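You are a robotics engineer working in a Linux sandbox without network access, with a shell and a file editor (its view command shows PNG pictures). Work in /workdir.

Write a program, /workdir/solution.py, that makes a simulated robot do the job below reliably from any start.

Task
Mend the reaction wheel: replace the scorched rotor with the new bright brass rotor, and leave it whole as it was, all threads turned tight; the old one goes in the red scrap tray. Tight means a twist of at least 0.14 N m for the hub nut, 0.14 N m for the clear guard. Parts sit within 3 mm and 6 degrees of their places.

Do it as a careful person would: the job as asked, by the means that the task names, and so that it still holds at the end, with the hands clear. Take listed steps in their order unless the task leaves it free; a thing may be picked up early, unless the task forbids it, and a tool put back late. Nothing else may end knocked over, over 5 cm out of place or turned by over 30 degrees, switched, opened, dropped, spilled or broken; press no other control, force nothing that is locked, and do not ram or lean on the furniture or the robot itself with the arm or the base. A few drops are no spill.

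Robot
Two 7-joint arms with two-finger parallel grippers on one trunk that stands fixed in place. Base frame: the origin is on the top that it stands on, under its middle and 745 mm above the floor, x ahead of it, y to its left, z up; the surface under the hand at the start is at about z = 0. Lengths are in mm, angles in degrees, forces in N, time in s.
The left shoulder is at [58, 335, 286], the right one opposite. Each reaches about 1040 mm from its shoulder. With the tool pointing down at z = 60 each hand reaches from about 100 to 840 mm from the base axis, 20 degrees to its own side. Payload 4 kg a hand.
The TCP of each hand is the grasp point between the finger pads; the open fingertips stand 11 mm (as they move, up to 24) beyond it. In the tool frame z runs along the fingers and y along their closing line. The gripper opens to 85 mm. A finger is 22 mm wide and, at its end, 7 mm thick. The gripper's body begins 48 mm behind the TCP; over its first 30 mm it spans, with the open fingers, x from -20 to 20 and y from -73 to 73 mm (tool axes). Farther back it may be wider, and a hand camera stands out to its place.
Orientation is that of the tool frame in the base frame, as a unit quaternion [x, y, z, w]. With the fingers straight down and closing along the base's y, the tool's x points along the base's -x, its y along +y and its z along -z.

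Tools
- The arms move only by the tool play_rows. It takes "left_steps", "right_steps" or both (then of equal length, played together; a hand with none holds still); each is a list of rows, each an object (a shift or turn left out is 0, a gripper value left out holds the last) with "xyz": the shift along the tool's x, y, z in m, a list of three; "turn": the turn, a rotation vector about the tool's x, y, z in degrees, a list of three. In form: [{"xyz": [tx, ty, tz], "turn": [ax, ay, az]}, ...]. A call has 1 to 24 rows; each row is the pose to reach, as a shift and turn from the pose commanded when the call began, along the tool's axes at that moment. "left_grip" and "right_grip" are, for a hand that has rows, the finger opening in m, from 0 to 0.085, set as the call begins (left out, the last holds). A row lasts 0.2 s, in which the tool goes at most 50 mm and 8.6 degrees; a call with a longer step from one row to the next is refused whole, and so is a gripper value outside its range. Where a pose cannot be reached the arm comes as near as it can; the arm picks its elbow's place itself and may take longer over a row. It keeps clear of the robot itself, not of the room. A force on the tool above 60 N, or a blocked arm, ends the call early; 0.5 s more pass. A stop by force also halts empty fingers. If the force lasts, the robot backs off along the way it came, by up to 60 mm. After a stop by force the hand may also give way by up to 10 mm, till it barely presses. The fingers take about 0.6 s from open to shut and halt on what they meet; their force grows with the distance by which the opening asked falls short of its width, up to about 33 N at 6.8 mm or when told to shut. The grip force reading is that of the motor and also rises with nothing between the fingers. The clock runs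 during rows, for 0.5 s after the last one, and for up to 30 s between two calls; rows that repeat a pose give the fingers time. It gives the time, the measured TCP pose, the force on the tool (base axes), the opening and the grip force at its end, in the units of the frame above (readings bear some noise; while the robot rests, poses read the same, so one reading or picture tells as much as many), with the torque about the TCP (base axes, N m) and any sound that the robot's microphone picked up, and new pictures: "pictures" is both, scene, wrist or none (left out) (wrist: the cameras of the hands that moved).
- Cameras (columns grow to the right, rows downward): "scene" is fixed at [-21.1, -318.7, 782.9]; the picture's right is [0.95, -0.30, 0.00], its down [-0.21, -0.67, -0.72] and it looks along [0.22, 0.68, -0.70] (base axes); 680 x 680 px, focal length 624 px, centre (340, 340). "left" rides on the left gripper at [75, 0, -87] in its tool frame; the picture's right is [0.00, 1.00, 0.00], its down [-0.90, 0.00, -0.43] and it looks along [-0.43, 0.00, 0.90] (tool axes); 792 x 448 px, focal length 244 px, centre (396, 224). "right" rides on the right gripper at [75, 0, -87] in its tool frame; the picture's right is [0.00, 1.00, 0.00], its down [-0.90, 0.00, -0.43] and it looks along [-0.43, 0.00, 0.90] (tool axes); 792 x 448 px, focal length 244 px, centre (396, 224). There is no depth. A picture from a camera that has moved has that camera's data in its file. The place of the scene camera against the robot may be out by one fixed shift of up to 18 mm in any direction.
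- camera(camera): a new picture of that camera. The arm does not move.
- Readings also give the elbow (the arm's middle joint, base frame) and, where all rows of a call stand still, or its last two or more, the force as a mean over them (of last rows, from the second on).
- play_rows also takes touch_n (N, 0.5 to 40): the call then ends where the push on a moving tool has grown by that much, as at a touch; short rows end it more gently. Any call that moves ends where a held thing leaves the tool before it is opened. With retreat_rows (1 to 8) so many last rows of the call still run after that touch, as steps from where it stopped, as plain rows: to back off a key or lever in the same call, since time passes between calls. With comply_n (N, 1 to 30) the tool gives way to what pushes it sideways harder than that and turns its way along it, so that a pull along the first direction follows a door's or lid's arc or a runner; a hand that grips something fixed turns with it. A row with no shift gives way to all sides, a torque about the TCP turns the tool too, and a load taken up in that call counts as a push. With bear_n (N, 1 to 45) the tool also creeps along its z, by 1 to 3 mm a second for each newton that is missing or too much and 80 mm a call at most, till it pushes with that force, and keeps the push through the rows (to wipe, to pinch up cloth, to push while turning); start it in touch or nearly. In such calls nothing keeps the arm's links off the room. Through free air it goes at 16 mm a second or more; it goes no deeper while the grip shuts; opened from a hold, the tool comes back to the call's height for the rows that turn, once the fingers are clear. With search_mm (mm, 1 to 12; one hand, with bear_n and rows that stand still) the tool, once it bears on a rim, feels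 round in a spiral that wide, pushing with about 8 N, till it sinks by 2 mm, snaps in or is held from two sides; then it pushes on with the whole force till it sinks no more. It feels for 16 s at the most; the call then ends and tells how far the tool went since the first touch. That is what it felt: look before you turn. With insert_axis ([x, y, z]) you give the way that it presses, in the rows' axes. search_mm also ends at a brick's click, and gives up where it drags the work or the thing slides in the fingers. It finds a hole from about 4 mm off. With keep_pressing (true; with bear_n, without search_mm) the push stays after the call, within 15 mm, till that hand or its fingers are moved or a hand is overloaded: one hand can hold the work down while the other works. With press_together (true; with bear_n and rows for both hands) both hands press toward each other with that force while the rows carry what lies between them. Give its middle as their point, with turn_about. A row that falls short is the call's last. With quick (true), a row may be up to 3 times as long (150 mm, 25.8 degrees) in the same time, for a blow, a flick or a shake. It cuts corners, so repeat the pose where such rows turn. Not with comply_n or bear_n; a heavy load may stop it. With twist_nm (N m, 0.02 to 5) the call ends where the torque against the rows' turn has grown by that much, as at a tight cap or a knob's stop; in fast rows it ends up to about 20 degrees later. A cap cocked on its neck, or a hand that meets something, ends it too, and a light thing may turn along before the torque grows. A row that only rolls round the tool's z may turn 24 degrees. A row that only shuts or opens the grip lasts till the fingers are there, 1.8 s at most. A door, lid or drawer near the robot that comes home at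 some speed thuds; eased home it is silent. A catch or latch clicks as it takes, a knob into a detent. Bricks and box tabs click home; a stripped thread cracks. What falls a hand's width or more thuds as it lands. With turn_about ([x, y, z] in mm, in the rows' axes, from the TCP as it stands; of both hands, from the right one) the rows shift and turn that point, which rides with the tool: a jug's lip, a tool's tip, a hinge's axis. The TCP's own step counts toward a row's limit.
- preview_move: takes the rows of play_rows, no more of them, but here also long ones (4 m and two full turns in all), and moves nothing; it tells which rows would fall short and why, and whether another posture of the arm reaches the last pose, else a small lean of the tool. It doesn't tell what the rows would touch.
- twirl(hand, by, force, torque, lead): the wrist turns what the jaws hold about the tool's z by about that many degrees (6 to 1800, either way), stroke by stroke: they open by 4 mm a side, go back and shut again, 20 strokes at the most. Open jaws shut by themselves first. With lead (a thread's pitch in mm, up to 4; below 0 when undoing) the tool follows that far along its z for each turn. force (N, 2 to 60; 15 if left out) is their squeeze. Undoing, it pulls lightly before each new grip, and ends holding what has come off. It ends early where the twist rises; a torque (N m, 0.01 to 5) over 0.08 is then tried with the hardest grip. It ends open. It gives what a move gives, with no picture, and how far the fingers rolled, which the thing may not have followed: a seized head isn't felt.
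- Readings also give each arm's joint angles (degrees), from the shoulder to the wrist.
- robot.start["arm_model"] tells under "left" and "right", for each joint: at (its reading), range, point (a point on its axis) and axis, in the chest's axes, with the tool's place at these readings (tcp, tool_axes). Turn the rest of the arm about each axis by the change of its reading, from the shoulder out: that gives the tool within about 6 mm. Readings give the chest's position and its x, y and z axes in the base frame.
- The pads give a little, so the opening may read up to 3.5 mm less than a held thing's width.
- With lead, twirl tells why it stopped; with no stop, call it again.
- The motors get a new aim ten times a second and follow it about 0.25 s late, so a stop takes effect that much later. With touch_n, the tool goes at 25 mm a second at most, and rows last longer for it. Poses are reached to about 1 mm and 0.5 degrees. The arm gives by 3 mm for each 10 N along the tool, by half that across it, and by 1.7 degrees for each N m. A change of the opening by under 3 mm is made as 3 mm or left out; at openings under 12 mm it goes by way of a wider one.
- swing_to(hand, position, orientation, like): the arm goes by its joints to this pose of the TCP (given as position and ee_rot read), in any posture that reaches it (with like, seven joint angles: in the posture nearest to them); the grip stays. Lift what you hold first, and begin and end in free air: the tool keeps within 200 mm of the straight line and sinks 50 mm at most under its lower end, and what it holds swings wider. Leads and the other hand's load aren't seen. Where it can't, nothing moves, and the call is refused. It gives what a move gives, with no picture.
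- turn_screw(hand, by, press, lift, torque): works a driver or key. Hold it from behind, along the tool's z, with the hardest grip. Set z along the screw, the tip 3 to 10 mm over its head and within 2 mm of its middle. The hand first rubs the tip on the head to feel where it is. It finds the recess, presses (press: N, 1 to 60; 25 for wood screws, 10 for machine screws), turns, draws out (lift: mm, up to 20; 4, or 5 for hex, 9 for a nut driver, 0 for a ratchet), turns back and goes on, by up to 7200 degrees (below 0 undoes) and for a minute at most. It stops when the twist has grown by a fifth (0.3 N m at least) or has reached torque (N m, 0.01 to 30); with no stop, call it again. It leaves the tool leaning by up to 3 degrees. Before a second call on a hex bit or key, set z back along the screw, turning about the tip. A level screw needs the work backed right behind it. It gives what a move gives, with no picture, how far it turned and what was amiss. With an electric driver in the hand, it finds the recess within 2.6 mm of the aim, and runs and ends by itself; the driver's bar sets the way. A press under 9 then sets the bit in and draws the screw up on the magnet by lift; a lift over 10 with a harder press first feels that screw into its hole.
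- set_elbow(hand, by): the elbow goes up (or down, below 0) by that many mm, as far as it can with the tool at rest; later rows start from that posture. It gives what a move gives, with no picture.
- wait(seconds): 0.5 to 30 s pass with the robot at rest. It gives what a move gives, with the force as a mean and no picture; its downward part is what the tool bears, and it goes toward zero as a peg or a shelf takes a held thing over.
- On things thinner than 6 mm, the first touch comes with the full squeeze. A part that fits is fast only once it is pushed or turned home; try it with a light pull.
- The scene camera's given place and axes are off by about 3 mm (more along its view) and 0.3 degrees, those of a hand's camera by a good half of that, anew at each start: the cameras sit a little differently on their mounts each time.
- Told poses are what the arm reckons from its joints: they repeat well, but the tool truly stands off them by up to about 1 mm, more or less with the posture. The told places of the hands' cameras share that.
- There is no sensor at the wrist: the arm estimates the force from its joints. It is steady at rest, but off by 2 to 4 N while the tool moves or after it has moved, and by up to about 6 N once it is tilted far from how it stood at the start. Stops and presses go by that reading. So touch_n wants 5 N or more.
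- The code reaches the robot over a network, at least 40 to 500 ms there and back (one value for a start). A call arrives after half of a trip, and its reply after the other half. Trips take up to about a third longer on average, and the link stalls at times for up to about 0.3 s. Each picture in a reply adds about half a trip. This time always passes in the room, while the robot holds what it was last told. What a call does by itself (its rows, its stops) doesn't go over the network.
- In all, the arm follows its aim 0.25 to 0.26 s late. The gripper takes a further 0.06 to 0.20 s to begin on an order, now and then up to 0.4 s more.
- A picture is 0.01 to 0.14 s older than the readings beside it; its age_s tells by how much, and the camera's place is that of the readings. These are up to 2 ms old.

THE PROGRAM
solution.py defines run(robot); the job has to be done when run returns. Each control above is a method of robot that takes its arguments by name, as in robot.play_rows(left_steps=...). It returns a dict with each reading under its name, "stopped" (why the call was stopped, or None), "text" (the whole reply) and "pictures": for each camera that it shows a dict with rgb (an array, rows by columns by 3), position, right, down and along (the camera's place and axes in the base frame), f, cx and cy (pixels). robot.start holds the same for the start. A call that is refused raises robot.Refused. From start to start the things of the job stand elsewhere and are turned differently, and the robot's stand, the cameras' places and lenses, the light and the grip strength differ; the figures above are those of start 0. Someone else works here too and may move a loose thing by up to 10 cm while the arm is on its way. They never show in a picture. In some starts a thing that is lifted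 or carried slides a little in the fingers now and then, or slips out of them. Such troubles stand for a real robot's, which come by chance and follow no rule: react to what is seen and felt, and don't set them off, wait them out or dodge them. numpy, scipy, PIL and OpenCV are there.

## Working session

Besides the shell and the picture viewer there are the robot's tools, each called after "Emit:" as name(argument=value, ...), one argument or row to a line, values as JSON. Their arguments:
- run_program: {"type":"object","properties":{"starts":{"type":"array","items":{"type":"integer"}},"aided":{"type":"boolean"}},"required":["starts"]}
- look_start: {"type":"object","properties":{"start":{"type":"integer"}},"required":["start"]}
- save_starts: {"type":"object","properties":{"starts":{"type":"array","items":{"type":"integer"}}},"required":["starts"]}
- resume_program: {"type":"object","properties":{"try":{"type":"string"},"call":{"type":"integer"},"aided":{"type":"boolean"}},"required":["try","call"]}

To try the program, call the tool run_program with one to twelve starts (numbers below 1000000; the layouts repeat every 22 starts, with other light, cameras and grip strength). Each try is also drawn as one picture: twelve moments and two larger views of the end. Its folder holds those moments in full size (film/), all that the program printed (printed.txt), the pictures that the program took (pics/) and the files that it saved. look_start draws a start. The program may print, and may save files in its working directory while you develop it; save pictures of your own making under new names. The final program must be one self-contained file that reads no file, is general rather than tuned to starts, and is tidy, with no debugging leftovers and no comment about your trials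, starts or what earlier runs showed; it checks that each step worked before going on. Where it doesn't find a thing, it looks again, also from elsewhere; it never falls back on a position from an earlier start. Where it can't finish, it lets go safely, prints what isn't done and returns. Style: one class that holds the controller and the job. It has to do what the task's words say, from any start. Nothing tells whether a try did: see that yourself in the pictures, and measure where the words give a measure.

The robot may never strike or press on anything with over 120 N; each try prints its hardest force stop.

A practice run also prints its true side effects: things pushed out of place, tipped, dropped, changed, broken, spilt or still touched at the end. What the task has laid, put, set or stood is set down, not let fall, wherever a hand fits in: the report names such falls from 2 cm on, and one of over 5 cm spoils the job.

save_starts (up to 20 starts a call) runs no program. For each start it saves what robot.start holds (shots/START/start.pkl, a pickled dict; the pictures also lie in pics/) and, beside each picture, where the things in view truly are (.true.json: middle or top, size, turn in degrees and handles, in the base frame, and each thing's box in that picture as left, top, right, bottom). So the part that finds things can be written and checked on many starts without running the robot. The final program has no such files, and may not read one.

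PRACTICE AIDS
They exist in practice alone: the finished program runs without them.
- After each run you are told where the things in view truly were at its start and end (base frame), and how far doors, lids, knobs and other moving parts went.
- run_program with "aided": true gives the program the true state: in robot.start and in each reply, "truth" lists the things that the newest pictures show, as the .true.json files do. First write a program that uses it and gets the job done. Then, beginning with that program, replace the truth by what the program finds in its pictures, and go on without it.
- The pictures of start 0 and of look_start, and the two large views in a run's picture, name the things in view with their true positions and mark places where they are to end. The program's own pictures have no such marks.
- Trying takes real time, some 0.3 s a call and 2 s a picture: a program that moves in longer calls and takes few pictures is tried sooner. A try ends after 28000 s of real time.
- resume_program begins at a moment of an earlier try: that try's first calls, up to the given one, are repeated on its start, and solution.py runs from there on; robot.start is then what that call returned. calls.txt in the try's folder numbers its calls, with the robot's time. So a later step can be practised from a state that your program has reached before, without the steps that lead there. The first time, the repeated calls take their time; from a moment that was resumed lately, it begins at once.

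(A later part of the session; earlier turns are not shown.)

```bash
cd /workdir; cat dev/p_3look.py
```

```text
    # ---------------------------------------------------------------- looking around

    def overview(self):
        """Views of the whole table from both hands' cameras."""
        views = []
        for hand in (self.far, self.near):
            self.use(hand)
            if hand == self.near and self.wheel is None:
                views.append(self.snap())
            if self.travel(self.lookout(hand), opening=85):
                views.append(self.snap())
        self.rest()
        return views + [self.snap()]

    def survey(self):
        """Look over the table and find the things of the job."""
        for hand in (self.near, self.far):
            self.hand = hand
            self.shift(self.raised(HIGH - self.pose[hand].at[2]), 40)
        views = self.overview()
        others = self.other_lookouts()
        while not self.recognise(views, sure=bool(others)) and others:
            for hand, pose in others[:2]:
                self.use(hand)
                if self.travel(pose):
                    views.append(self.snap())
            others = others[2:]
        for name, place in (("wheel", self.wheel), ("tray", self.tray), (NEW, self.loose.get(NEW))):
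            if place is None:
                raise Trouble(f"the {name} is nowhere to be seen")
        self.table = self.table_map(views)

    def other_lookouts(self):
        """More poses from which to look over the table, as (hand, pose)."""
        side = np.sign(self.shoulder[self.near][1])
        return [(hand, Pose(np.array([x, y * side, HIGH]), heading * side, 0))
                for hand, x, y, heading in ((self.near, 270, 545, 45), (self.near, 330, 60, 0),
                                            (self.far, 330, -60, 0), (self.far, 230, -250, 50))]

    def recognise(self, views, sure):
        """Take from views of the whole table what they show. Returns whether that is everything."""
        least = 0.4 if sure else 0.15
        score, place = self.blobs(views, BLOBS[NEW], TABLE_MIDDLE, TABLE_REACH)[0]
        self.loose = {NEW: np.r_[place, 0]} if score > least + 0.2 else {}
        score, place = self.find_wheel(views, TABLE_MIDDLE, TABLE_REACH)
        self.wheel = place if score > least else None
        score, place = self.find_tray(views, TABLE_MIDDLE, TABLE_REACH)
        self.tray = place if score > least else None
        if self.wheel is None:
            return False
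        score, place = self.find_leaflet(views, self.wheel, 560)
        self.leaflet = place if score > 0.3 else None
        return bool(self.loose) and self.tray is not None and self.leaflet is not None

    def hovers(self, hand, point, pose, rises):
        """Clear poses that bring the camera over a point, so far higher than this pose; those most like it first."""
        choices = np.array(list(itertools.product(rises, (0, 45, -45, 90, -90), (1, 1.4, 0.5, 0.5 if self.held else 0))))
        goals = [Pose(np.array([*point[:2] - back * CAMERA_OFFSET * unit(pose.heading + turn), pose.at[2] + rise]),
                      pose.heading + turn, pose.lean if self.held or not turn else 0) for rise, turn, back in choices]
        polar = np.array([self.polar(hand, goal) for goal in goals])
        gaps, tilt = self.clearance(hand, polar, PARTS[self.held].width if self.held else 85, self.held)
        costs = abs(choices - [0, 0, 1]) @ [1 if self.held else 0.4, 0.4, 50] + 3 * np.clip(14 - gaps, 0, None) + 2 * abs(tilt)
        if self.held:
            costs += 100 * (self.bare(np.array([goal.at[:2] for goal in goals])) < 0)
        return [goals[k] for k in np.argsort(costs) if gaps[k] > 3 and abs(tilt[k]) < 16 and abs(polar[k, 3]) < 160][:6]

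    def hover(self, point, pose, rises=(60, 100, 160)):
        """Bring the camera over a point. Returns whether there was a way."""
        return any(self.travel(goal, opening=None if self.held else 85) for goal in self.hovers(self.hand, point, pose, rises))

    def take_stand(self):
        """Choose the hand and its headings for the work on the wheel, and go over it. Returns whether a hand can."""
        ranges = {hand: self.stroke_ranges(hand) for hand in HANDS}
        for hand in sorted((hand for hand in HANDS if ranges[hand]), key=lambda hand: -ranges[hand][0][0]):
            self.use(hand)
            for _, low, high in ranges[hand][:30]:
                above = Pose(np.array([*self.wheel[:2], OVER_WHEEL]), (low + high) / 2, 0)
                if self.travel(above, opening=85) and all(
                        self.reachable([self.polar(hand, pose) for pose in (above, above._replace(heading=end),
                                                                            self.wheel_pose("disc", 0, end))])
                        for end in (low - 10, high + 10)):
                    self.main, self.span = hand, (low, high)
                    return True
        return False

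    def measure_wheel(self):
        """Measure the wheel from three sides, and with it how the hand's camera sits on its mount; None if it fails."""
        views = []
        for heading in (np.mean(self.span), self.span[1], self.span[0]):
            self.shift(self.pose[self.hand]._replace(heading=heading))
            views.append(self.snap())
        places = (self.spot_wheel(view, self.wheel) for view in views)
        return self.fit_wheel(views, next((place for place in places if place is not None), self.wheel), calibrate=True)

    def plan_work(self):
        """Find out from near by where the wheel stands, and which hand works on it."""
        for _ in range(4):
            place = self.measure_wheel() if self.take_stand() else None
            if place is None:
                self.wheel = self.find_wheel(self.overview(), TABLE_MIDDLE, TABLE_REACH)[1]
                continue
            self.planned = np.linalg.norm(place[:2] - self.wheel[:2]) < 15
            self.wheel = place
            if self.planned:
                self.plan_relay()
                return
        raise Trouble("the wheel can't be made out from near by")

    def see_wheel(self):
        """Measure the wheel anew from where the hand is. Returns whether its screws were seen."""
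        view = self.snap()
        place = self.fit_wheel([view], self.wheel)
        if place is None:
            place = self.fit_wheel([view], self.spot_wheel(view, self.wheel))
        if place is not None:
            self.wheel = place
        return place is not None

    def sight_wheel(self, height, heading):
        """Go over the wheel and measure it. If it was moved, the work on it has to be planned anew."""
        self.use(self.main)
        old = self.wheel
        if not self.travel(Pose(np.array([*old[:2], height]), heading, 0), opening=None if self.held else 85):
            self.planned = False
            raise Trouble("there is no clear way to the wheel")
        if not self.see_wheel() or np.linalg.norm(self.wheel[:2] - old[:2]) > 15:
            self.planned = False
            raise Trouble("the wheel isn't where it was")

    def refresh(self, view):
        """Take from a view how the tray and the wheel stand now, if it shows them: a falling part may push them."""
        score, place = self.find_tray([view], self.tray, 60)
        if score > 0.3:
            self.tray = place
        place = self.fit_wheel([view], self.spot_wheel(view, self.wheel))
        if place is not None:
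            self.wheel = place

    def see_part(self, view, name, middle, heights):
        """The foot of a part that lies at one of these heights, or None."""
        blob, feet = BLOBS[name], []
        for height in heights:
            tint = "not red" if height == TRAY_FLOOR else blob.tint
            found = self.blobs([view], blob._replace(tint=tint, foot=blob.foot + height, top=blob.top + height), middle, 140, 3)
            feet += [np.r_[xy, height] for score, xy in found if score > 0.08 and self.support(name, xy) == height]
        others = [foot for other, foot in self.loose.items() if other != name]
        fits = [self.outline(view, rim, foot) for foot in feet for rim in RIMS[name]
                if all(np.linalg.norm(foot[:2] - other[:2]) > 15 for other in others)]
        foot, share = max(fits, key=lambda fit: fit[1], default=(None, 0))
        return foot if share > 0.6 else None

    def sight_part(self, name, pose):
        """Look at a loose part from close above. Returns whether it lies where it was thought to."""
        old = self.loose[name]
        foot = self.see_part(self.snap(), name, old, [old[2]]) if self.hover(old, pose) else None
        if foot is None:
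            self.seek(name)
        else:
            self.loose[name] = foot
        return name in self.loose and np.linalg.norm(self.loose[name] - old) < 12

    def look_down(self, point, turn):
        """A view of a point from high above, with either hand turned so far from its arm's direction, or None.

        A turned hand looks a little from the side.
        """
        for hand in sorted(HANDS, key=lambda hand: hand != self.hand):
            pose = Pose(np.array([*point[:2], 0]), bearing(point[:2] - self.shoulder[hand][:2]) + turn, 0)
            under = point[:2] + abs(turn) * unit(pose.heading)
            if self.hovers(hand, under, pose, (150, 220)):
                self.use(hand)
                if self.hover(under, pose, (150, 220)):
                    return self.snap()
        return None

    def guesses(self, name):
        """Places at which a lost part may be: where it was last, then wherever the whole table shows its like."""
        last = self.loose[name]
        yield last
        views = self.overview()
        upright = [xy for _, xy in self.blobs(views, BLOBS[name], last, 420, count=12) if self.in_front(xy)]
        yield from upright[:1]
        yield self.find_lie(views, name, last, 300)[1]
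        yield from upright[1:4]

    def search(self, name, guess, again=True):
        """Look for a lost part around a place, from three sides. Returns whether it is there; one askew is righted."""
        views, off_axis = [], np.linalg.norm(guess[:2] - self.wheel[:2])
        for turn in (0, 70, -70):
            view = self.look_down(guess, turn)
            if view:
                views.append(view)
                self.refresh(view)
                foot = self.see_part(view, name, guess, (0, TRAY_FLOOR))
                if foot is not None:
                    self.loose[name], self.lost = foot, None
                    return True
            if not turn and off_axis < 10 and self.feel_on_shaft(name):
                return True
        score, middle, axis = self.find_lie(views, name, guess, 200) if len(views) > 1 else (0, guess, None)
        least = 0.25 if name == "guard" else 0.38
        if score > least and np.linalg.norm(middle[:2] - guess[:2]) < 80 and np.linalg.norm(middle[:2] - self.wheel[:2]) > 9:
            self.loose[name] = middle - [0, 0, PARTS[name].height / 2]
            self.right(name, middle, axis)
            return True
        return (10 <= off_axis < 45 and self.feel_on_shaft(name)
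                or again and score > 0.8 * least and self.search(name, middle, again=False))

    def seek(self, name):
        """Find a part that isn't where it was, till it is seen to stand free or is felt on the shaft."""
        self.lost = name
        for _ in range(5):
            if not any(self.search(name, guess) for guess in self.guesses(name)):
                raise Trouble(f"the {name} is nowhere to be seen")
            if not self.lost:
                return
        raise Trouble(f"the {name} can't be righted")

    def sight_tray(self, pose):
        """Look at the tray from above. Returns False if it has been moved.

        If the hand's load is in the way of the look, the tray's floor is found by touch.
        """
        old, score = self.tray, 0
        if self.hover(old, pose, (40, 70) if self.held else (100, 150, 220)):
            score, place = self.find_tray([self.snap()], old, 130)
        if score < 0.08:
            if self.held:
                return True
            score, place = self.find_tray(self.overview(), old, 400)
            if score < 0.12:
                raise Trouble("the tray is nowhere to be seen")
        self.tray = place
        return np.linalg.norm(place[:2] - old[:2]) < 12 and abs(wrap(place[2] - old[2], 180)) < 8
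```

```bash
cd /workdir; cat dev/p_4skills.py
```

```text
    # ---------------------------------------------------------------- taking and setting down

    def lower(self, pose, force=6):
        """Go down to a pose by feel. Returns how far over it the hand touched something, or None if it didn't."""
        stop = self.shift(pose, 2.5, touch_n=force, free=False)
        return None if stop is None else self.pose[self.hand].at[2] - pose.at[2]

    def clasp(self, name, spare=SPARE):
        """Shut the fingers on a part, and check by their width that they have it.

        Their tips reach farther as they shut, so at a wide part they are sent only as far as the full force needs.
        """
        width = PARTS[name].width
        self.idle_force = self.reading("wrist_force")[2]
        if not -4 < self.grip(width - 9 if width > 40 else 0) - width < spare - 12:
            self.grip(width + spare)
            raise Trouble(f"the fingers didn't get the {name}")

    def take(self, name, foot, heading, lean=0, spare=SPARE):
        """Come down on a part whose foot is at this place, and grip it."""
        part = PARTS[name]
        pose = self.grasp_pose(name, foot, heading, lean)
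        above = self.raised(part.height - part.tip + 8, pose)
        if not self.travel(self.raised(15, above), then=pose, opening=part.width + spare):
            self.shun(pose)
            raise Trouble(f"there is no clear way to the {name}")
        self.settle(above)
        if (self.lower(pose, 8) or 0) > 2:
            self.shift(self.raised(30))
            self.shun(pose)
            raise Trouble(f"the fingers came down on something at the {name}")
        self.settle(pose)
        self.clasp(name, spare)

    def hold(self, name, foot):
        """Note that the fingers now carry a part that stood at this place."""
        pose = self.pose[self.hand]
        slip = self.grasp_pose(name, foot, pose.heading, pose.lean).at - self.measured(self.hand)[0]
        self.held, self.offset = name, float(slip[:2] @ unit(pose.heading))

    def draw_back(self, name, spare=SPARE):
        """Open the fingers and draw them up clear of a part."""
        part, self.held = PARTS[name], None
        self.grip(part.width + spare)
        self.shift(self.raised(part.height - part.tip + 20), 10)

    def set_down(self, foot, heading, lean, rise=OVER_TABLE, spare=SPARE):
        """Stand the held part on a level surface at this place. Returns whether the surface was found."""
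        name = self.held
        pose = self.grasp_pose(name, foot, heading, lean)
        if not self.travel(self.raised(rise, pose), then=pose):
            self.shun(pose)
            return False
        self.settle(self.raised(20, pose))
        touch = self.lower(self.raised(-6, pose))
        if touch is None or touch > 6 + 10:
            self.shift(self.raised(rise + 10, pose))
            self.shun(pose)
            return False
        self.shunned /= 2
        self.loose[name] = foot + [*(self.measured(self.hand)[0] - pose.at)[:2], 0]
        self.draw_back(name, spare)
        return True

    def free_spots(self, name, users):
        """Bare places on the table at which each (hand, lean) can hold a part, as (foot, pose of the first), the best first."""
        cells, room = (np.float64(field[::4, ::4]) for field in self.table)
        front = self.in_front(cells.reshape(-1, 3))
        cells, room = cells.reshape(-1, 3)[front], room.ravel()[front]
        taken = self.barred + ([] if name in (OLD, NEW) or self.relay is None else [self.relay])
        gaps = np.min([room, self.off_things(cells + [0, 0, 2], (name,)), self.off_robot(self.hand, cells + [0, 0, 2])]
                      + [np.linalg.norm(cells[:, :2] - xy[:2], axis=1) - 30 for xy in taken], axis=0) - PARTS[name].radius
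        costs = 2 * np.clip((85 if name == "guard" else 55) - gaps, 0, None)
        for end in (self.pose[self.hand].at, self.tray if name == OLD else self.wheel):
            carry = np.linspace(cells, [*end[:2], 0], 8)
            width = np.minimum(self.off_leaflet(carry), self.off_robot(self.hand, carry + [0, 0, 100])).min(0)
            costs += np.linalg.norm(carry[-1] - cells, axis=1) / 6 + 2 * np.clip(50 - width, 0, None)
        for hand, _ in users:
            reach = np.linalg.norm(cells[:, :2] - self.shoulder[hand][:2], axis=1)
            costs += np.clip(290 - reach, 0, None) + np.clip(reach - 640, 0, None)
        tried, spots = [], []
        for k in np.argsort(costs):
            if gaps[k] > 8 and len(tried) < 100 and len(spots) < 10 and all(np.linalg.norm(cells[k] - cell) > 20 for cell in tried):
                tried.append(cells[k])
                grasps = [self.grasps(hand, name, cells[k], (lean,)) for hand, lean in users]
                if all(grasps):
                    spots.append((costs[k] + 6 * sum(found[0][0] for found in grasps), k, grasps[0][0][1]))
        return [(cells[k], pose) for _, k, pose in sorted(spots)]

    def plan_relay(self):
        """Keep a spot free on which the hands can pass a rotor on, if the working hand doesn't reach the tray or the new one."""
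        errands = [(OLD, np.r_[self.tray[:2], TRAY_FLOOR])] + ([(NEW, self.loose[NEW])] if NEW in self.loose else [])
        self.relay = None
        if not all(self.grasps(self.main, name, foot, (0,)) for name, foot in errands):
            self.relay = next((foot for foot, _ in self.free_spots(OLD, [(hand, 0) for hand in HANDS])), None)

    def park(self, *takers, swing=0, spare=SPARE):
        """Set the held part down, swung about the closing line, on a bare spot from which each (hand, lean) can take it."""
        name, lean = self.held, self.pose[self.hand].lean + swing
        for foot, pose in self.free_spots(name, [(self.hand, lean), *takers])[:6]:
            if (self.hover(foot, pose, (OVER_TABLE, 50, 90)) and self.vacant(self.snap(), foot, PARTS[name].radius + 8)
                    and self.set_down(foot, pose.heading, lean, spare=spare)):
                return
            self.barred.append(foot)
        raise Trouble(f"there is no free spot for the {name}")

    def fetch(self, name, hand, lean=0):
        """Get a loose part into this hand at this lean; one that lies out of that reach is first moved.

        Returns False if the part turns out to be on the shaft.
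        """
        for _ in range(8):
            if name not in self.loose:
                return False
            options = [(cost + 100 * ((taker, pose.lean) != (hand, lean)) + 5 * (taker != hand), taker, pose)
                       for taker in HANDS for cost, pose in self.grasps(taker, name, self.loose[name])]
            if not options:
                raise Trouble(f"no hand can get at the {name}")
            _, taker, pose = min(options, key=lambda option: option[0])
            self.use(taker)
            if self.sight_part(name, pose):
                self.use(taker)
                self.take(name, self.loose[name], pose.heading, pose.lean)
                self.hold(name, self.loose.pop(name))
                self.shift(self.raised(OVER_TABLE), 8)
                if (taker, pose.lean) == (hand, lean):
                    return True
                self.park((hand, lean))
        raise Trouble(f"the {name} can't be fetched")

    def come_across(self, name, foot, axis, lean):
        """Choose the hand and the grasp whose closing line is square to a part's axis, and which leans the way it does."""
        options = [(cost + 60 * abs(axis[:2] @ unit(pose.heading + 90)), hand, pose) for hand in HANDS
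                   for cost, pose in self.grasps(hand, name, foot, (lean, -lean), WIDE)
                   if abs(axis[:2] @ unit(pose.heading + 90)) < 0.35 and axis[:2] @ unit(pose.heading) * pose.lean <= 0]
        if not options:
            raise Trouble(f"no hand can get at the {name}")
        _, hand, pose = min(options, key=lambda option: option[0])
        self.use(hand)
        return pose

    def topple(self, name, middle, axis):
        """Push a part that has its foot in the air over onto its side, with the fingertips just under its top."""
        away = np.r_[unit(bearing(-axis)), 0]
        tips = middle - (45 * abs(axis[2]) + 20) * away + [0, 0, self.resting_height(name, -axis) - 10]
        pose = self.come_across(name, tips - [0, 0, PARTS[name].tip], axis, 0)
        beyond = pose._replace(at=pose.at + 85 * away)
        if not self.travel(self.raised(35, pose), then=beyond, opening=PARTS[name].width):
            self.shun(pose)
            raise Trouble(f"there is no clear way to the {name}")
        self.lower(pose)
        self.shift(beyond, 5, touch_n=10)
        self.shift(self.raised(45), 10)

    def right(self, name, middle, axis):
        """Take a part that lies askew or on the wheel's plate to a free spot, and turn it toward upright on the way.

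        Upside down, the disc is taken by its flange; the guard has to be laid on its side to free its knob.
        """
        part, tilt = PARTS[name], np.degrees(np.arccos(axis[2]))
        if name == "guard" and tilt > 115:
            self.topple(name, middle, axis)
            return
        lean = min(tilt, MOST_LEAN)
        foot = middle + axis * (part.tip + 6 - part.height / 2 if tilt < 115 else 1.5 - part.height / 2)
        foot[2] = max(foot[2] - 6 - lean / 7, 1.5) - part.tip
        pose = self.come_across(name, foot, axis, lean)
        self.take(name, foot, pose.heading, pose.lean, WIDE)
        self.hold(name, foot)
        if np.linalg.norm(middle[:2] - self.wheel[:2]) < part.radius:
            self.lift_off(name)
        else:
            self.shift(self.raised(OVER_TABLE - min(foot[2], 0)), 8)
        self.park(swing=-np.sign(pose.lean) * min(tilt, 2 * MOST_LEAN), spare=WIDE)

    # ---------------------------------------------------------------- threads

    def regrip(self, name, heading):
        """Roll the open fingers to a heading, and grip a threaded part anew."""
        self.mind_elbow()
        self.settle(self.wheel_pose(name, self.rise[name], heading), roll_step=19)
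        self.clasp(name)

    def roll(self, name, by, press=0, **limits):
        """Turn the gripped part along its thread, undoing for a positive angle. Returns why it stopped, or None.

        The wheel stands loose on the table: the hand presses it down, by so many mm, to keep it from turning along.
        """
        part = PARTS[name]
        pose = self.pose[self.hand] = self.raised(-press)
        goal = self.raised(part.pitch * by / 360 + (0 if press else 0.4), pose._replace(heading=pose.heading + by))
        stop = self.shift(goal, roll_step=11 if abs(by) > 40 else abs(by) / 7, free=False, **limits)
        turned = by / 2 + wrap(self.pose[self.hand].heading - pose.heading - by / 2)
        self.rise[name] = float(np.clip(self.rise[name] + part.pitch * turned / 360, 0, part.thread))
        return stop

    def let_go(self, name):
        """Open the fingers. Returns the tightening twist that the part held against them."""
        twist = self.reading("wrist_torque")[2]
        self.grip(PARTS[name].width + SPARE)
        return twist - self.reading("wrist_torque")[2]

    def comes_along(self):
        """Pull lightly at what the fingers grip. Returns whether it follows without the wheel; if not, the hand goes back."""
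        pose = self.raised(self.reading("position")[2] - self.pose[self.hand].at[2])
        loads = []
        for by in (3, 6):
            self.shift(self.raised(by, pose), 2, free=False)
            loads.append(self.idle_force - self.reading("wrist_force")[2])
            if self.reading("position")[2] < pose.at[2] + by - 1.5 or np.mean(loads) > HEAVY:
                self.shift(pose, 2, free=False)
                return False
        return True

    def unscrew(self, name):
        """Undo the gripped part, stroke by stroke, till it is free in the fingers."""
        part, (low, high) = PARTS[name], self.span
        self.tight.discard(name)
        if self.rise[name] == part.thread and self.comes_along():
            return
        stiff = True
        for stroke in range(12 + int(360 * part.thread / part.pitch / (high - low))):
            if stroke:
                self.regrip(name, low)
            before = self.rise[name]
            self.roll(name, *((38, PRESS) if stiff else (high - low, 0)))
            if self.rise[name] == part.thread and self.comes_along():
                return
            was_stiff, stiff = stiff, self.let_go(name) < -TIGHT / 1.5
            if was_stiff and stiff:
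                self.rise[name] = before
        raise Trouble(f"the {name} doesn't come off")

    def start_thread(self, name):
        """Set the held part on its thread."""
        self.bring_over_shaft(name, self.span[1])
        touch = self.lower(self.wheel_pose(name, PARTS[name].thread - 7, self.span[1]))
        if touch is None or touch > 7 + 10:
            raise Trouble(f"the {name} didn't meet its thread")
        self.mounted(name)

    def tighten(self, name):
        """Turn the gripped part home: in long strokes along its thread, then in short ones till it holds the twist.

        The twist is judged after short moves alone, since the arm's own friction blurs it after long ones.
        """
        part, (low, high) = PARTS[name], self.span
        if self.rise[name] == part.thread:
            self.roll(name, low - high, PRESS / 2)
            if self.comes_along():
                self.unmounted(name)
                raise Trouble(f"the {name} didn't catch its thread")
        self.let_go(name)
        twists = []
        for stroke in range(24 + int(360 * part.thread / part.pitch / (high - low))):
            by = np.clip((360 * self.rise[name] / part.pitch - 40) // 30 * 30, 23, high - low)
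            heading = self.pose[self.hand].heading
            self.regrip(name, heading if heading - by - 6 > low else high)
            stop = self.roll(name, -by, PRESS, twist_nm=TWIST_LIMIT)
            if stop:
                self.roll(name, -STRAIN[name], PRESS)
            twist = self.let_go(name)
            twists.append(twist if stop or by < 40 else 0)
            if sum(twist for twist in twists[-4:] if twist > TIGHT) > 2 * TIGHT:
                break
        else:
            raise Trouble(f"the {name} doesn't get tight")
        if self.rise[name] > 1.2 * part.pitch:
            self.take_off(name)
            raise Trouble(f"the {name} jammed on its thread")
        self.tight.add(name)
        self.rise[name] = 0.0
        self.draw_back(name)

    # ---------------------------------------------------------------- the shaft

    def mounted(self, name):
        """Note that a part is now on the wheel; a threaded one stands at the start of its thread."""
        self.held = None
        self.loose.pop(name, None)
        self.stack.append(name)
        if PARTS[name].thread:
            self.rise[name] = PARTS[name].thread

    def unmounted(self, name):
        """Note that the topmost part of the wheel is now free in the fingers."""
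        self.stack.remove(name)
        self.hold(name, np.array([*self.wheel[:2], 0]))

    def take_mounted(self, name, heading):
        """Grip the topmost part of the wheel. If that fails, the work on the wheel has to be planned anew."""
        self.sight_wheel(OVER_WHEEL, heading)
        self.planned = False
        self.take(name, np.array([*self.wheel[:2], PARTS[name].seat + self.rise.get(name, 0)]), heading)
        self.planned = True

    def feel_on_shaft(self, name):
        """Grip where a lost part would sit on the wheel. Returns whether it is there."""
        last = self.loose[name]
        self.mounted(name)
        try:
            if not self.planned:
                self.plan_work()
            self.take_mounted(name, np.mean(self.span))
            self.lost = None
        except Trouble:
            self.stack.remove(name)
            self.loose[name] = last
        self.draw_back(name)
        return name in self.stack

    def square_to_plate(self, heading):
        """The working heading near this one at which two of the plate's screws lie in front of the camera."""
        low, high = self.span
        heading = min(max(heading, low + 44), high - 44)
        return float(np.clip(heading + wrap(self.wheel[2] - heading, 90), low, high))

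    def bring_over_shaft(self, name, heading):
        """Bring the held part onto the wheel's axis, a little over the start of its thread or the shaft's end."""
        part = PARTS[name]
        self.sight_wheel(self.wheel_pose(name, OVER_SHAFT - part.seat, heading).at[2], self.square_to_plate(heading))
        self.settle(self.wheel_pose(name, part.thread + 13 if part.thread else OVER_SHAFT - part.seat, heading), 10)

    def feel_for_hole(self):
        """Bear on the shaft's end and feel round till the held part slips over it."""
        at, turn = self.aim[self.hand]
        self.play(np.array([at, at]), Rotation.concatenate([turn, turn]), free=False, bear_n=10, search_mm=3)
        self.aim[self.hand] = self.measured(self.hand)
        self.resync()

    def slide_on(self, name):
        """Put the held part on the shaft, and let it down to its seat."""
        heading = self.square_to_plate(np.mean(self.span))
        self.bring_over_shaft(name, heading)
        seated = self.wheel_pose(name, 0, heading)
        self.lower(self.raised(-7, seated))
        if self.reading("position")[2] > seated.at[2] + 10:
            self.feel_for_hole()
        if not -6 < self.reading("position")[2] - seated.at[2] < 10:
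            raise Trouble(f"the {name} doesn't go on the shaft")
        self.mounted(name)
        self.draw_back(name)

    def lift_off(self, name):
        """Draw the held part up till it is clear of the shaft."""
        rise = self.wheel_pose(name, OVER_SHAFT - PARTS[name].seat, 0).at[2] - self.pose[self.hand].at[2]
        self.shift(self.raised(max(rise, 0)), max(rise / 12, 2.5), free=False)

    def take_off(self, name):
        """Take the topmost part off the wheel."""
        self.take_mounted(name, self.span[0] if PARTS[name].thread else np.mean(self.span))
        if PARTS[name].thread:
            self.unscrew(name)
        self.unmounted(name)
        self.lift_off(name)
```

```bash
cd /workdir; cat dev/p_5job.py; cat dev/dbg.py; cat dev/probe8.py
```

```text
    # ---------------------------------------------------------------- the job

    def scrapped(self):
        return OLD in self.loose and self.loose[OLD][2] == TRAY_FLOOR

    def scrap(self):
        """Lay the old rotor in the middle of the tray."""
        for _ in range(5):
            foot = np.array([*self.tray[:2], TRAY_FLOOR])
            options = [(cost + 8 * ((hand, pose.lean) != (self.hand, self.pose[self.hand].lean)), hand, pose)
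                       for hand in HANDS for cost, pose in self.grasps(hand, OLD, foot, spare=8)]
            if not options:
                raise Trouble("no hand can get into the tray")
            _, hand, pose = min(options, key=lambda option: option[0])
            if self.held and (hand, pose.lean) != (self.hand, self.pose[self.hand].lean):
                self.park((hand, pose.lean))
            if not self.held and not self.fetch(OLD, hand, pose.lean):
                return
            if self.sight_tray(pose) and self.set_down(np.array([*self.tray[:2], TRAY_FLOOR]), pose.heading, pose.lean, 36, 8):
                self.sight_tray(pose)
                self.sight_part(OLD, pose)
                return
        raise Trouble(f"the {OLD} can't be laid in the tray")

    def left_to_do(self):
        """What isn't done yet, in the order of the work."""
        items = [] if self.scrapped() else [f"the {OLD} isn't in the tray"]
        for name in (NEW, "disc", "nut", "guard"):
            if name not in self.stack or OLD in self.stack:
                items.append(f"the {name} isn't mounted")
            elif PARTS[name].thread and name not in self.tight:
                items.append(f"the {name} isn't tight")
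        return items

    def step(self):
        """Do the next step that the wheel's state calls for."""
        top = self.stack[-1] if self.stack else None
        if self.table is None:
            self.survey()
        elif self.lost:
            self.seek(self.lost)
        elif not self.planned:
            self.plan_work()
        elif top == OLD:
            self.take_off(top)
            self.scrap()
        elif OLD in self.stack:
            self.take_off(top)
            self.park()
        elif not self.scrapped():
            self.scrap()
        elif top in self.rise and top not in self.tight:
            self.take_mounted(top, self.span[1])
            self.tighten(top)
        else:
            self.mount_next()

    def mount_next(self):
        """Fetch the part that comes next on the wheel, and fit it."""
        name = (NEW, "disc", "nut", "guard")[len(self.stack)]
        if not self.fetch(name, self.main):
            return
        if PARTS[name].thread:
            self.start_thread(name)
            self.tighten(name)
        else:
            self.slide_on(name)

    def recover(self, trouble):
        """Get the hand free and clear after a step that went wrong."""
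        name, at = self.held, self.pose[self.hand].at
        if isinstance(trouble, Dropped):
            self.lost = trouble.name
            self.shift(self.raised(40))
        elif name:
            if np.linalg.norm(at[:2] - self.wheel[:2]) < 20:
                self.lift_off(name)
            self.park()
        else:
            self.shift(self.raised(max(OVER_WHEEL - at[2], 0)), 10)

    def leave(self):
        """Let a part that is still held down onto whatever is under it, and take the hand away."""
        name, pose = self.held, self.pose[self.hand]
        if name:
            self.held = None
            self.lower(self.raised(self.grasp_pose(name, np.zeros(3), 0, pose.lean).at[2] - 5 - pose.at[2]))
            self.draw_back(name)
        try:
            self.rest()
        except (Trouble, self.robot.Refused) as trouble:
            print("Setback:", trouble)

    def mend(self):
        """Work till nothing is left to do, or the setbacks are too many."""
        trouble, setbacks = None, 0
        while (trouble or self.left_to_do()) and setbacks < 14:
            try:
                if trouble:
                    self.recover(trouble)
                else:
                    self.step()
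                trouble = None
            except (Trouble, self.robot.Refused) as setback:
                print("Setback:", setback)
                trouble, setbacks = setback, setbacks + 1
        self.leave()
        print("Not done: " + "; ".join(self.left_to_do()) if self.left_to_do() else "The wheel is mended.")


def run(robot):
    Mender(robot).mend()


import time, pickle, traceback
np.set_printoptions(precision=1, suppress=True, linewidth=200)
ALIAS = {'wheel motor base': 'wheel', 'bright brass rotor': 'brass rotor', 'encoder disc': 'disc', 'hub nut': 'nut', 'clear guard': 'guard', 'scrap': 'tray', 'scorched rotor': 'scorched rotor'}
class Dbg(Mender):
    t0 = time.time(); T = {}; n = 0
    def log(self, *a):
        with open('log.txt', 'a') as f: print(f"[{time.time()-self.t0:.0f}r t={self.now['time']}]", *a, file=f)
    def say(self, *a):
        print(f"[t={self.now['time']:.0f}]", *a, flush=True); self.log('##', *a)
    def state(self):
        return (f"{self.hand[0]} p={np.array(self.reading('position'))} h={bearing(self.measured(self.hand)[1].apply([1,0,0])):.0f} F={np.array(self.reading('wrist_force'))} "
                f"Tz={self.reading('wrist_torque')[2]} w={self.reading('gripper_width')} el={np.array(self.reading('elbow')).astype(int)}")
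    def snap(self):
        r = self.robot.camera(camera=self.hand); Dbg.n += 1
        for t in r.get('truth', []):
            if t['name'] in ALIAS: self.T[ALIAS[t['name']]] = t
        st = dict(now={k: v for k, v in self.now.items() if k not in ('pictures', 'truth')}, held=self.held, hand=self.hand, mount=dict(self.mount), wheel=self.wheel, loose=dict(self.loose), tray=self.tray, truth=r.get('truth'))
        p = dict(r['pictures'][self.hand]); p['rgb'] = cv2.imencode('.png', p['rgb'])[1]
        pickle.dump({'pic': p, 'st': st}, open(f'v{Dbg.n:03d}.pkl', 'wb'))
        self.log('snap', Dbg.n, ' | '.join(f"{ALIAS[t['name']]} {t['centre']} y{t.get('yaw')}" for t in r.get('truth', []) if t['name'] in ALIAS and 'centre' in t))
        return self.view(self.hand, r['pictures'][self.hand])
    def play(self, places, turns, **k):
        try: stop = super().play(places, turns, **k)
        except Dropped: self.log('   DROP', self.state(), self.now['text'][-300:]); raise
        snd = [l for l in self.now['text'].split('\n') if not l.startswith(('time', 'left', 'right', 'chest', 'stopped in', 'stops so far'))and l]
        self.log('   play', len(places), {a: b for a, b in k.items() if b is not None and a != 'free'} or '', self.state(), (stop or '')[:110], snd or '')
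        return stop
    def mind_elbow(self):
        t, q = self.now['time'], self.reading('joint angles'); super().mind_elbow()
        if self.now['time'] != t: self.log('elbow', np.int32(q[:3]), np.int32(self.reading('joint angles')[:3]), self.state(), self.now['stopped'] or '')
    def reachable(self, way):
        pm, box = self.robot.preview_move, []
        class R:
            Refused = self.robot.Refused
            def preview_move(s, **k): r = pm(**k); box.append(r['text']); return r
        robot, self.robot = self.robot, R()
        try: ok = super().reachable(way)
        finally: self.robot = robot
        if not ok and self.now['time'] != getattr(self, 'nr', 0): self.nr = self.now['time']; self.log('not reachable', way[-1], np.int32(self.reading('joint angles')), box[-1][:260].replace('\n', ' '))
        return ok
def wrapped(name, loud):
    def f(self, *a, **k):
        short = lambda v: v if isinstance(v, (str, bool, type(None))) else (np.round(v, 2 if np.size(v) == 1 else 1) if isinstance(v, (float, np.ndarray)) and np.size(v) < 7 else (f'({v.at},{v.heading:.0f},{v.lean})' if isinstance(v, Pose) else (tuple(map(short, v)) if isinstance(v, tuple) and not isinstance(v, View) else (v if isinstance(v, int) else '.'))))
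        (self.say if loud else self.log)('>', name, *map(short, a))
        r = getattr(Mender, name)(self, *a, **k)
        if r is not None: self.log('<', name, short(r))
        if name in ('see_wheel', 'plan_work'): self.log('  wheel', self.wheel, 'mount', self.mount[self.hand].round(2).tolist(), 'span', self.span)
        if name == 'let_go': self.log('  rise', {k: round(v * 360 / PARTS[k].pitch) for k, v in self.rise.items()})
        if name == 'survey': self.log('  found', self.wheel, self.tray, self.loose, self.leaflet)
        return r
    return f
for name in 'take_off scrap start_thread slide_on seek recover feel_for_hole'.split(): setattr(Dbg, name, wrapped(name, False))
for name in 'survey plan_work square_up shun see_wheel see_part sight_part sight_tray hover fetch park take set_down lower comes_along let_go roll vacant outline tighten feel_on_shaft find_tray detours plan_relay'.split(): setattr(Dbg, name, wrapped(name, False))

def run(robot):
    d = Dbg(robot)
    try: d.mend()
    except Exception as e: d.say('FAILED', traceback.format_exc()[-700:])
    d.say('end')

class P8(Dbg):
    def trial(self, name, rng, want):
        spots = self.free_spots(name, [(self.hand, 0)])
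        foot, pose = spots[rng.integers(min(len(spots), 4))]
        ends = self.polar(self.hand, self.pose[self.hand]), self.polar(self.hand, self.raised(OVER_TABLE, pose))
        way = self.best_ways(self.plain_ways(*ends))[0]
        places, turns = self.timed(way, 24)
        out = np.linalg.norm(places[:, :2] - self.wheel[:2], axis=1)
        if want:
            k = max(1, int(np.argmax(out > want)))
            self.play(places[:k], turns[:k]); self.held = None
            self.play(places[k:k + 4], turns[k:k + 4], opening=85); self.resync()
        else:
            k = 0; self.held = None; self.grip(PARTS[name].width + 5)
        guess = self.loose[name] = np.r_[self.pose[self.hand].at[:2], 0]
        self.shift(self.raised(max(160 - self.pose[self.hand].at[2], 10)), 30)
        self.T.pop(name, None); n0 = Dbg.n
        self.look_down(guess, 0)
        t = self.T.get(name)
        if t is None or t['tilt'] > 3:
            self.look_down(guess, 70); self.look_down(guess, -70); n1 = Dbg.n
            if t is None or np.linalg.norm(t['centre'][:2] - guess[:2]) > 50 or rng.random() < .3: self.overview()
            t = self.T.get(name)
        else: n1 = Dbg.n
        n2 = Dbg.n
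        if t is None or t['centre'][2] < -50:
            self.say('RESULT', name, 'unseen'); self.loose.pop(name); return False
        c = np.array(t['centre'])
        self.loose[name] = np.r_[c[:2], max(t['foot_top_z'][0], 0)]
        if t['tilt'] > 3:
            for turn in (0, 70, -70): self.look_down(c, turn)
        self.say('RESULT', name, f'from r={out[k]:.0f} z={places[k,2]:.0f} to r={np.linalg.norm(c[:2]-self.wheel[:2]):.0f} tilt={t["tilt"]} z={t["foot_top_z"]} guess {guess[0]:.0f},{guess[1]:.0f} first {n0+1}..{n1} over {n1+1}..{n2} snaps {n2+1}..{Dbg.n}')
        return t['tilt'] < 3
def run(robot):
    d = P8(robot); rng = np.random.default_rng(int(abs(robot.start['left_position'][0]) * 10))
    d.survey(); d.plan_work(); pickle.dump((d.table, d.leaflet), open('table.pkl', 'wb'))
    for name in ('guard', 'nut', 'disc', OLD, NEW):
        try:
            for k in range(4):
                if name in d.stack: d.take_off(name)
                else:
                    if not d.fetch(name, d.main): continue
                    d.sight_wheel(d.wheel_pose(name, OVER_SHAFT - PARTS[name].seat, 0).at[2], np.mean(d.span))
                ok = d.trial(name, rng, rng.uniform(25, 65) if name == 'guard' else (rng.uniform(8, 60) if k else 0))
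                if name in d.loose and np.linalg.norm(d.loose[name][:2] - d.wheel[:2]) < 5 and ok and d.loose[name][2] < PARTS[name].seat + 10: d.use(d.main); d.mounted(name)
                elif not ok: break
            if name in d.stack: d.take_off(name); d.park()
            elif name in d.loose and ok and np.linalg.norm(d.loose[name][:2] - d.wheel[:2]) < 120: d.fetch(name, d.main); d.park()
            if name in d.loose and np.linalg.norm(d.loose[name][:2] - d.wheel[:2]) < 35: break
        except Exception as e:
            d.say('EXC', name, traceback.format_exc()[-200:].replace('\n', ' '))
            try:
                if d.held: d.park()
                d.shift(d.raised(60))
            except Exception: break
            if name in d.stack: break
```

```bash
cd /workdir/dev; cat t35.py; echo ------; cat t36.py; echo -----; cat ed.py; cat build.sh g.sh f.sh; sed -n '/def off_robot/,/def clearance/p' p_1motion.py; nproc
```

```text
from askew import *
from collections import namedtuple
Look = namedtuple("Look", "tint radius low high side")
def bores(h): return (Look("black", 4, h, h, 1), Look("black", 4, -h, -h, -1))
RH=float(os.environ.get('RH',-29))
LOOKS = {"guard": (Look("light", 44.5, -43, RH, 0), Look("black", 17, 27, 43, 1)),
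         "nut": (Look("red", 11.8, -6, 6, 0), *bores(6)),
         "disc": (Look("black", 11, -3.5, 6.5, 1), Look("black", 18, -6.5, -3.5, -1), *bores(6.5)),
         "scorched rotor": (Look("dark", 28, -8, 8, 0), *bores(8)),
         "brass rotor": (Look("yellow", 28, -8, 8, 0), *bores(8))}
K1=float(os.environ.get('K1',2.5));K2=float(os.environ.get('K2',.5));G=float(os.environ.get('G',.3)); Q=float(os.environ.get('Q',1)); W=float(os.environ.get('W',2))
def likeness(self, views, name, lies, depth, count=16, parts=False):
    middles, axes = np.float32(lies[:, :3]), np.float32(lies[:, 3:])
    around, scores = np.float32(unit(np.arange(count) * 360 / count)), []
    for view in views:
        sight = np.float32(view.position) - middles
        along = (sight * axes).sum(-1, keepdims=True)
        side = sight - along * axes
        off = np.linalg.norm(side, axis=-1, keepdims=True) + 1e-3
        spokes = around[:, :1] * (side / off)[:, None] + around[:, 1:] * np.cross(axes, side / off)[:, None]
        for look in LOOKS[name]:
            key=(id(view),look.tint,depth)
            if key not in C: C[key]=self.shade(view, look.tint, max(depth / 2.5, .5))
            image = C[key]
            level, half = (look.low + look.high) / 2, (look.high - look.low) / 2
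            ends = np.where((off * around[:, 0] > look.radius) == (along > level), -1, 1).astype(np.float32)
            values = []
            for out in (-min(depth, 2 if look.tint == "light" else look.radius), depth):
                heights = level + ends * (max(half + out, 0) if half else 0)
                values.append(self.sample(view, image, middles[:, None] + heights[..., None] * axes[:, None] + (look.radius + out) * spokes))
            d = np.nan_to_num(values[0] - values[1])*(W if look.tint=="light" else 1)
            d = d / (abs(d) + G)
            shown = np.clip(look.side * along / off * 2 + (1 if look.radius == 17 else 0), 0, 1)[:, 0] if look.side else np.ones(len(lies))
            scores.append((d.mean(-1) * shown, shown))
    fits, shown = np.reshape(scores,(len(views),-1,2,len(lies))).mean(0).swapaxes(0,1)
    fits = fits / (shown + 1e-6)
    if parts: return np.r_[fits[:,0],shown[:,0]]
    return np.exp((shown * np.log(np.maximum(fits, EPS))).sum(0) / shown.sum(0))
EPS=float(os.environ.get('EPS',.02))
C={}
def resting(name, axes):
    cosine = axes[..., 2]
    return np.max([look.radius * np.sqrt(np.maximum(1 - cosine ** 2,0)) - z * cosine for look in LOOKS[name] for z in (look.low, look.high)], axis=0)
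def find(self, views, name, middle, reach):
    C.clear()
    part = PARTS[name]
    step = max(min(part.radius / 3, 7), reach/50)
    cells = self.grid(middle, reach, step).reshape(-1, 3)
    near = cells[np.linalg.norm(cells[:,:2]-self.wheel[:2],axis=1)<100]
    cells = np.r_[cells, near+[0,0,10], near+[0,0,20]]
    cells = cells[self.off_things(cells + [0,0,part.height/2+2], (name,)) > 0]
    if not len(cells): return 0,np.zeros(3),np.array([0,0,1.]),0
    seeds = []
    for tilt in range(0, 181 if name in ("guard","disc") else 91, 15 if name=='guard' else 30):
        sine, cosine = np.sin(np.radians(tilt)), np.cos(np.radians(tilt))
        for turn in np.arange(0, 360, 360 / round(1 + max(part.radius/2,11) * sine)):
            axis = np.array([*sine * unit(turn), cosine])
            lies = np.c_[cells + [0,0,resting(name, axis)], np.tile(axis, (len(cells), 1))]
            sc = likeness(self, views, name, lies, step*.7, 12)
            seeds += [(sc[k], *lies[k]) for k in np.argsort(-sc)[:2]]
    seeds = np.array(sorted(seeds, reverse=True)[:48])[:, 1:]
    for scale in (step, step*.6, 2.5, 1.7):
        for _ in range(6):
            tries = seeds[:, None] + self.chance.normal(size=(len(seeds), 50, 6)) * np.repeat([scale / 2, scale / 2 / part.radius], 3)*np.linspace(0,1,50)[:,None]
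            tries[..., 3:] /= np.linalg.norm(tries[..., 3:], axis=-1, keepdims=True)
            tries[..., 2] = np.maximum(tries[...,2], resting(name, tries[...,3:])-1)
            flat = tries.reshape(-1, 6)
            sc = (likeness(self, views, name, flat, max(scale*.7,1.2))*(self.off_things(flat[:,:3], (name,)) > 0)).reshape(len(seeds), -1)
            seeds, best = tries[np.arange(len(seeds)), sc.argmax(1)], sc.max(1)
    s=seeds[best.argmax()]
    return best.max(), s[:3], s[3:], likeness(self, views, name, s[None], 1.2, parts=True)
def one(c):
    m,vs,ps,t=views(c,KEY);name=c['name'];m.stack=[OLD,'disc','nut'][:{'guard':3,'nut':2,'disc':1}.get(name,0)];t0=time.process_time()
    if t is None: return None
    T=np.array(t['centre']);g=c['guess'] if KEY!='snaps' else T[:2]+[9,-7]
    if len(vs)<2: return None
    R=int(os.environ.get('R',140));far=abs(T[:2]-g).max()>R
    score,mid,axis,info=find(m,vs,name,g,R);tilt=np.degrees(np.arccos(axis[2]))
    dt=tilt-c['tilt'] if len(CYL[name])>1 else min(tilt,180-tilt)-min(c['tilt'],180-c['tilt'])
    lab=f"{c['d'][-3:]} {name[:5]} t{c['tilt']} dt={dt:.0f} e={np.round(mid-T).astype(int).tolist()} s={score:.2f} {'FAR' if far else ''}"
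    return lab+f' c{time.process_time()-t0:.0f}'+(f" {np.round(np.array(info)*100).astype(int).tolist()}" if name=='guard' and os.environ.get('I') else ''),overlay(m,vs,ps,name,mid,axis,PARTS[name].radius*1.9,lab)
KEY=os.environ.get('K','snaps')
if __name__=='__main__':
    from multiprocessing import Pool
    with Pool(2) as P: R=[r for r in P.map(one,sorted(cases(sys.argv[1] if len(sys.argv)>1 else None),key=lambda c:c['name'])) if r]
    L=[l for l,_ in R]
    for k in range(0,len(L),2): print(' | '.join(f'{x:55}' for x in L[k:k+2]))
    sheet([im for _,im in R])
------
from askew import *
ims=[]
for c in sorted(cases(),key=lambda c:c['name']):
    if not c['over']: continue
    m,vs,ps,t=views(c,'over');_,_,_,t=views(c,'snaps');name=c['name'];T=np.array(t['centre'])
    m.stack=[OLD,'disc','nut'][:{'guard':3,'nut':2,'disc':1}.get(name,0)]
    cells,room=m.table_map(vs)
    old=m.bare(cells[...,:2].reshape(-1,2)).reshape(room.shape)
    new=(room<3)&(room>-1)&(old>8)&(m.off_things(cells,(name,))>8)
    sc=cv2.GaussianBlur(np.float32(new),(0,0),4)
    pk=m.peaks(sc,12,5)
    b=m.blobs(vs,BLOBS[name],c['guess'],420,count=12);b=[xy for _,xy in b if m.in_front(xy)][:4]
    print(c['d'][-3:],name[:5],c['tilt'],f"far {np.linalg.norm(T[:2]-c['guess']):.0f}",'new',[(round(float(sc[p]),2),int(np.linalg.norm(cells[p][:2]-T[:2]))) for p in pk[:3]],'blob',[int(np.linalg.norm(xy-T[:2])) for xy in b])
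-----
H,M,V,L,K,J,D=('/workdir/dev/'+f for f in 'p_0head.py p_1motion.py p_2vision.py p_3look.py p_4skills.py p_5job.py dbg.py'.split())
def sub(f, a, b):
    s=open(f).read()
    if s.count(a)!=1: print('!!! FAILED sub', f, repr(a[:80]), s.count(a)); return
    open(f,'w').write(s.replace(a,b))
def cut(f, start, end, new):
    s=open(f).read()
    try: i=s.index(start); j=s.index(end, i) if end else len(s)
    except ValueError: print('!!! FAILED cut', f, start); return
    open(f,'w').write(s[:i]+new+s[j:])
cd /workdir; cat dev/p_*.py $1 > solution.py; python3 -m py_compile solution.py && rm -rf __pycache__ && wc -l solution.py
# g.sh run from to [width]: decisions only
sh /workdir/dev/log.sh $1 300 | grep -v -E " play | rise |outline|see_wheel|wheel \[|roll|let_go|> lower|comes_along|snap|vacant|< hover True|> find_tray|> see_part" | awk -v a=$2 -v b=$3 '$1>=a && $1<=b' | sed -e 's/np.float64//g' | cut -c1-${4:-120} | head -${5:-60}
# f.sh run from to
sh /workdir/dev/log.sh $1 400 | grep -v -E "^ " | sed -e 's/ el=\[[^]]*\]//' -e 's/ mount.*//' -e 's/the force on the tool changed.*/touch/' -e 's/np.float64//g' -e 's/{opening: \([0-9]*\)}/o\1/' -e 's/ play / /' | awk -v a=$2 -v b=$3 '$1>=a && $1<=b' | grep -v -E "> (roll|lower|see_wheel|vacant|outline)|< (see_wheel True|hover True|vacant)" | cut -c1-${4:-130}
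    def off_robot(self, hand, points):
        """The distance from points to the mast and to the other arm at rest."""
        x, y, z = np.moveaxis(points, -1, 0)
        other = HANDS[hand == "left"]
        shoulder = self.shoulder[other]
        rest = self.rest_pose(other).at
        wrist = rest + [0, 0, HAND]
        elbow = self.elbows(other, wrist[None])[0]
        return np.min([
            self.outside(np.hypot(x, y) - 51, z - 50),
            self.outside(np.hypot(x, y) - 42, z - 90),
            self.outside(abs(x + 25) - 98, abs(y) - 29, abs(z - 99) - 10),
            self.outside(np.hypot(x + 85, y) - 37, abs(z - 108) - 19),
            self.off_line(points, (-3, 0, 100), (-200, 0, 900)) - 22,
            self.off_line(points, shoulder * [1, 1, 0], shoulder) - 49,
            self.off_line(points, shoulder - [0, 0, 25], elbow) - 62,
            self.off_line(points, elbow, wrist) - 60,
            self.off_line(points, wrist, rest) - 85], axis=0)

    def solids(self):
        """The radius and top of each round thing on the wheel's axis."""
        parts = [(PARTS[name].radius, PARTS[name].seat + self.rise.get(name, 0) + PARTS[name].height) for name in self.stack]
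        return [(41, 22), (22, 30), (5, SHAFT_TOP)] + parts

    def support(self, name, xy):
        """The height of what a loose part would lie on at this place."""
        x, y = local(xy, self.wheel)
        if self.outside(abs(x) - 60, abs(y) - 60) < PARTS[name].radius - 2:
            return PLATE_TOP
        x, y = local(xy, self.tray)
        return TRAY_FLOOR if abs(x) < 63 and abs(y) < 48 else 0

    def off_leaflet(self, points):
        z = points[..., 2]
        if self.leaflet is None:
            return np.full(z.shape, 999.0)
        x, y = local(points, self.leaflet)
        face = np.stack([-y, z], -1) @ unit(LEAFLET_LEAN)
        return self.outside(abs(x) - LEAFLET_HALF, np.maximum(face, y - LEAFLET_FOOT), z - LEAFLET_RISE) - 12

    def in_front(self, places):
        """Whether places lie on the front part of the table, away from the wall behind the leaflet."""
        depth = 0 if self.leaflet is None else local(places, self.leaflet)[1]
        return (self.bare(places[..., :2]) > 0) & (depth < LEAFLET_FOOT)

    def off_things(self, points, skip=()):
        """The distance from points to the things on the table, but for those to skip."""
        z = points[..., 2]
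        gaps = [self.off_leaflet(points)]
        if self.tray is not None and "tray" not in skip:
            x, y = local(points, self.tray)
            gaps.append(self.outside(abs(self.outside(abs(x) - 63, abs(y) - 48)) - 3, z - 30))
        if self.wheel is not None and "wheel" not in skip:
            x, y = local(points, self.wheel)
            gaps.append(self.outside(abs(x) - 60, abs(y) - 60, z - PLATE_TOP - 2))
            gaps += [self.outside(np.hypot(x, y) - radius, z - top) for radius, top in self.solids()]
        for name, foot in self.loose.items():
            if name not in skip and name != self.held:
                out = np.linalg.norm(points[..., :2] - foot[:2], axis=-1)
                gaps.append(self.outside(out - PARTS[name].radius, z - foot[2] - PARTS[name].height))
        return np.min(gaps, axis=0)

    def clearance(self, hand, polar, opening, load=None, skip=()):
2
```

```bash
cd /workdir/dev; sed -n 1,45p askew.py; cat vs.py | head -30
```

```text
from vs import *
import re,sys,time
NM={'guard':'clear guard','nut':'hub nut','disc':'encoder disc','scorched rotor':'scorched rotor','brass rotor':'bright brass rotor'}
def cases(part=None,runs='029'):
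    for d in sorted(glob.glob(f'/workdir/runs/{runs}_start*')):
        for l in open(d+'/printed.txt'):
            g=re.search(r'RESULT (.*) from.*tilt=(\d+).*guess (\S+) first (\d+)\.\.(\d+) over (\d+)\.\.(\d+) snaps (\d+)\.\.(\d+)',l)
            if g and (part is None or part in g[1]) and int(g[2])>3:
                r=lambda i:list(range(int(g[i]),int(g[i+1])+1))
                yield dict(d=d,name=g[1],tilt=int(g[2]),guess=np.array(eval(g[3]),float),first=r(4),over=r(6),snaps=r(8))
def views(c,key):
    vs=[];t=None;ps=[]
    for k in c[key]:
        m,v,p,T=loadv(f"{c['d']}/v{k:03d}.pkl");vs.append(v);ps.append(p);t=T.get(NM[c['name']],t)
    m.table,m.leaflet=pickle.load(open(c['d']+'/table.pkl','rb'))
    return m,vs,ps,t
def overlay(m,vs,ps,name,middle,axis,size,label):
    ims=[];H=PARTS[name].height;u=np.cross(axis,[.3,.5,.8]);u/=np.linalg.norm(u);w=np.cross(axis,u);ring=unit(np.arange(0,360,10))
    for v,p in zip(vs,ps):
        px=m.project(v,middle);r=max(int(size*v.f/np.linalg.norm(middle-v.position)),4)
        im=cv2.resize(cv2.getRectSubPix(p['rgb'][:,:,::-1].copy(),(2*r,2*r),tuple(map(float,px))),(160,160),interpolation=cv2.INTER_CUBIC)
        for rad,lo,hi in CYL[name]:
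            for h in (lo,hi):
                q=(m.project(v,middle+(h-H/2)*axis+rad*(ring[:,:1]*u+ring[:,1:]*w))-px)*80/r+79.5
                for a in q: cv2.circle(im,tuple(np.int32(a.round()).tolist()),0,(0,255,0),-1)
        ims.append(im)
    while len(ims)<3: ims.append(ims[0]*0)
    im=np.hstack(ims[:3]);cv2.putText(im,label,(2,12),0,.42,(0,255,255),1);return im
def sheet(rows,cols=4):
    while len(rows)%cols: rows.append(rows[0]*0)
    cv2.imwrite('/workdir/tmp/s.png',np.vstack([np.hstack(rows[k:k+cols]) for k in range(0,len(rows),cols)]))
CYL={"guard": ((44.3, 0, 12),(17.2, 70, 86)), "nut": ((11.8, 0, 12),), "disc": ((18, 0, 3),(11, 3, 13)),"scorched rotor": ((28, 0, 16),), "brass rotor": ((28, 0, 16),)}
if __name__=='__main__':
    rows=[]
    for c in cases(sys.argv[1]):
        m,vs,ps,t=views(c,'snaps');rows.append(overlay(m,vs,ps,c['name'],np.array(t['centre']),np.array([0,0,1.]),PARTS[c['name']].radius*2,f"{c['d'][-3:]} {c['tilt']}"))
    sheet(rows)
from data import *
def loadv(path):
    d=pickle.load(open(path,'rb'));p=d['pic'];p['rgb']=cv2.imdecode(p['rgb'],1);st=d['st']
    n=int(path.split('start')[-1].split('/')[0]);m=mender(n)
    m.now=st['now'];m.held=st['held'];m.hand=st['hand'];m.mount=st['mount'];m.wheel=st['wheel'];m.loose=st['loose'];m.tray=st['tray']
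    T={t['name']:t for t in st['truth'] or []}
    return m,m.view(m.hand,p),p,T
if __name__=='__main__':
    import sys
    ims=[]
    for a in sys.argv[2:]:
        r,k=a.split(':');m,v,p,T=loadv(f'/workdir/runs/{r}/v{int(k):03d}.pkl')
        im=p['rgb'][:,:,::-1].copy();im[np.isnan(v.logs[...,0])]//=2;cv2.putText(im,a,(5,440),0,.6,(0,255,255),2);ims.append(im)
    c=int(sys.argv[1])
    while len(ims)%c: ims.append(ims[0]*0)
    out=np.vstack([np.hstack(ims[k:k+c]) for k in range(0,len(ims),c)])
    if out.shape[1]>2000: out=cv2.resize(out,None,fx=2000/out.shape[1],fy=2000/out.shape[1],interpolation=cv2.INTER_AREA)
    cv2.imwrite('/workdir/tmp/s.png',out)
```

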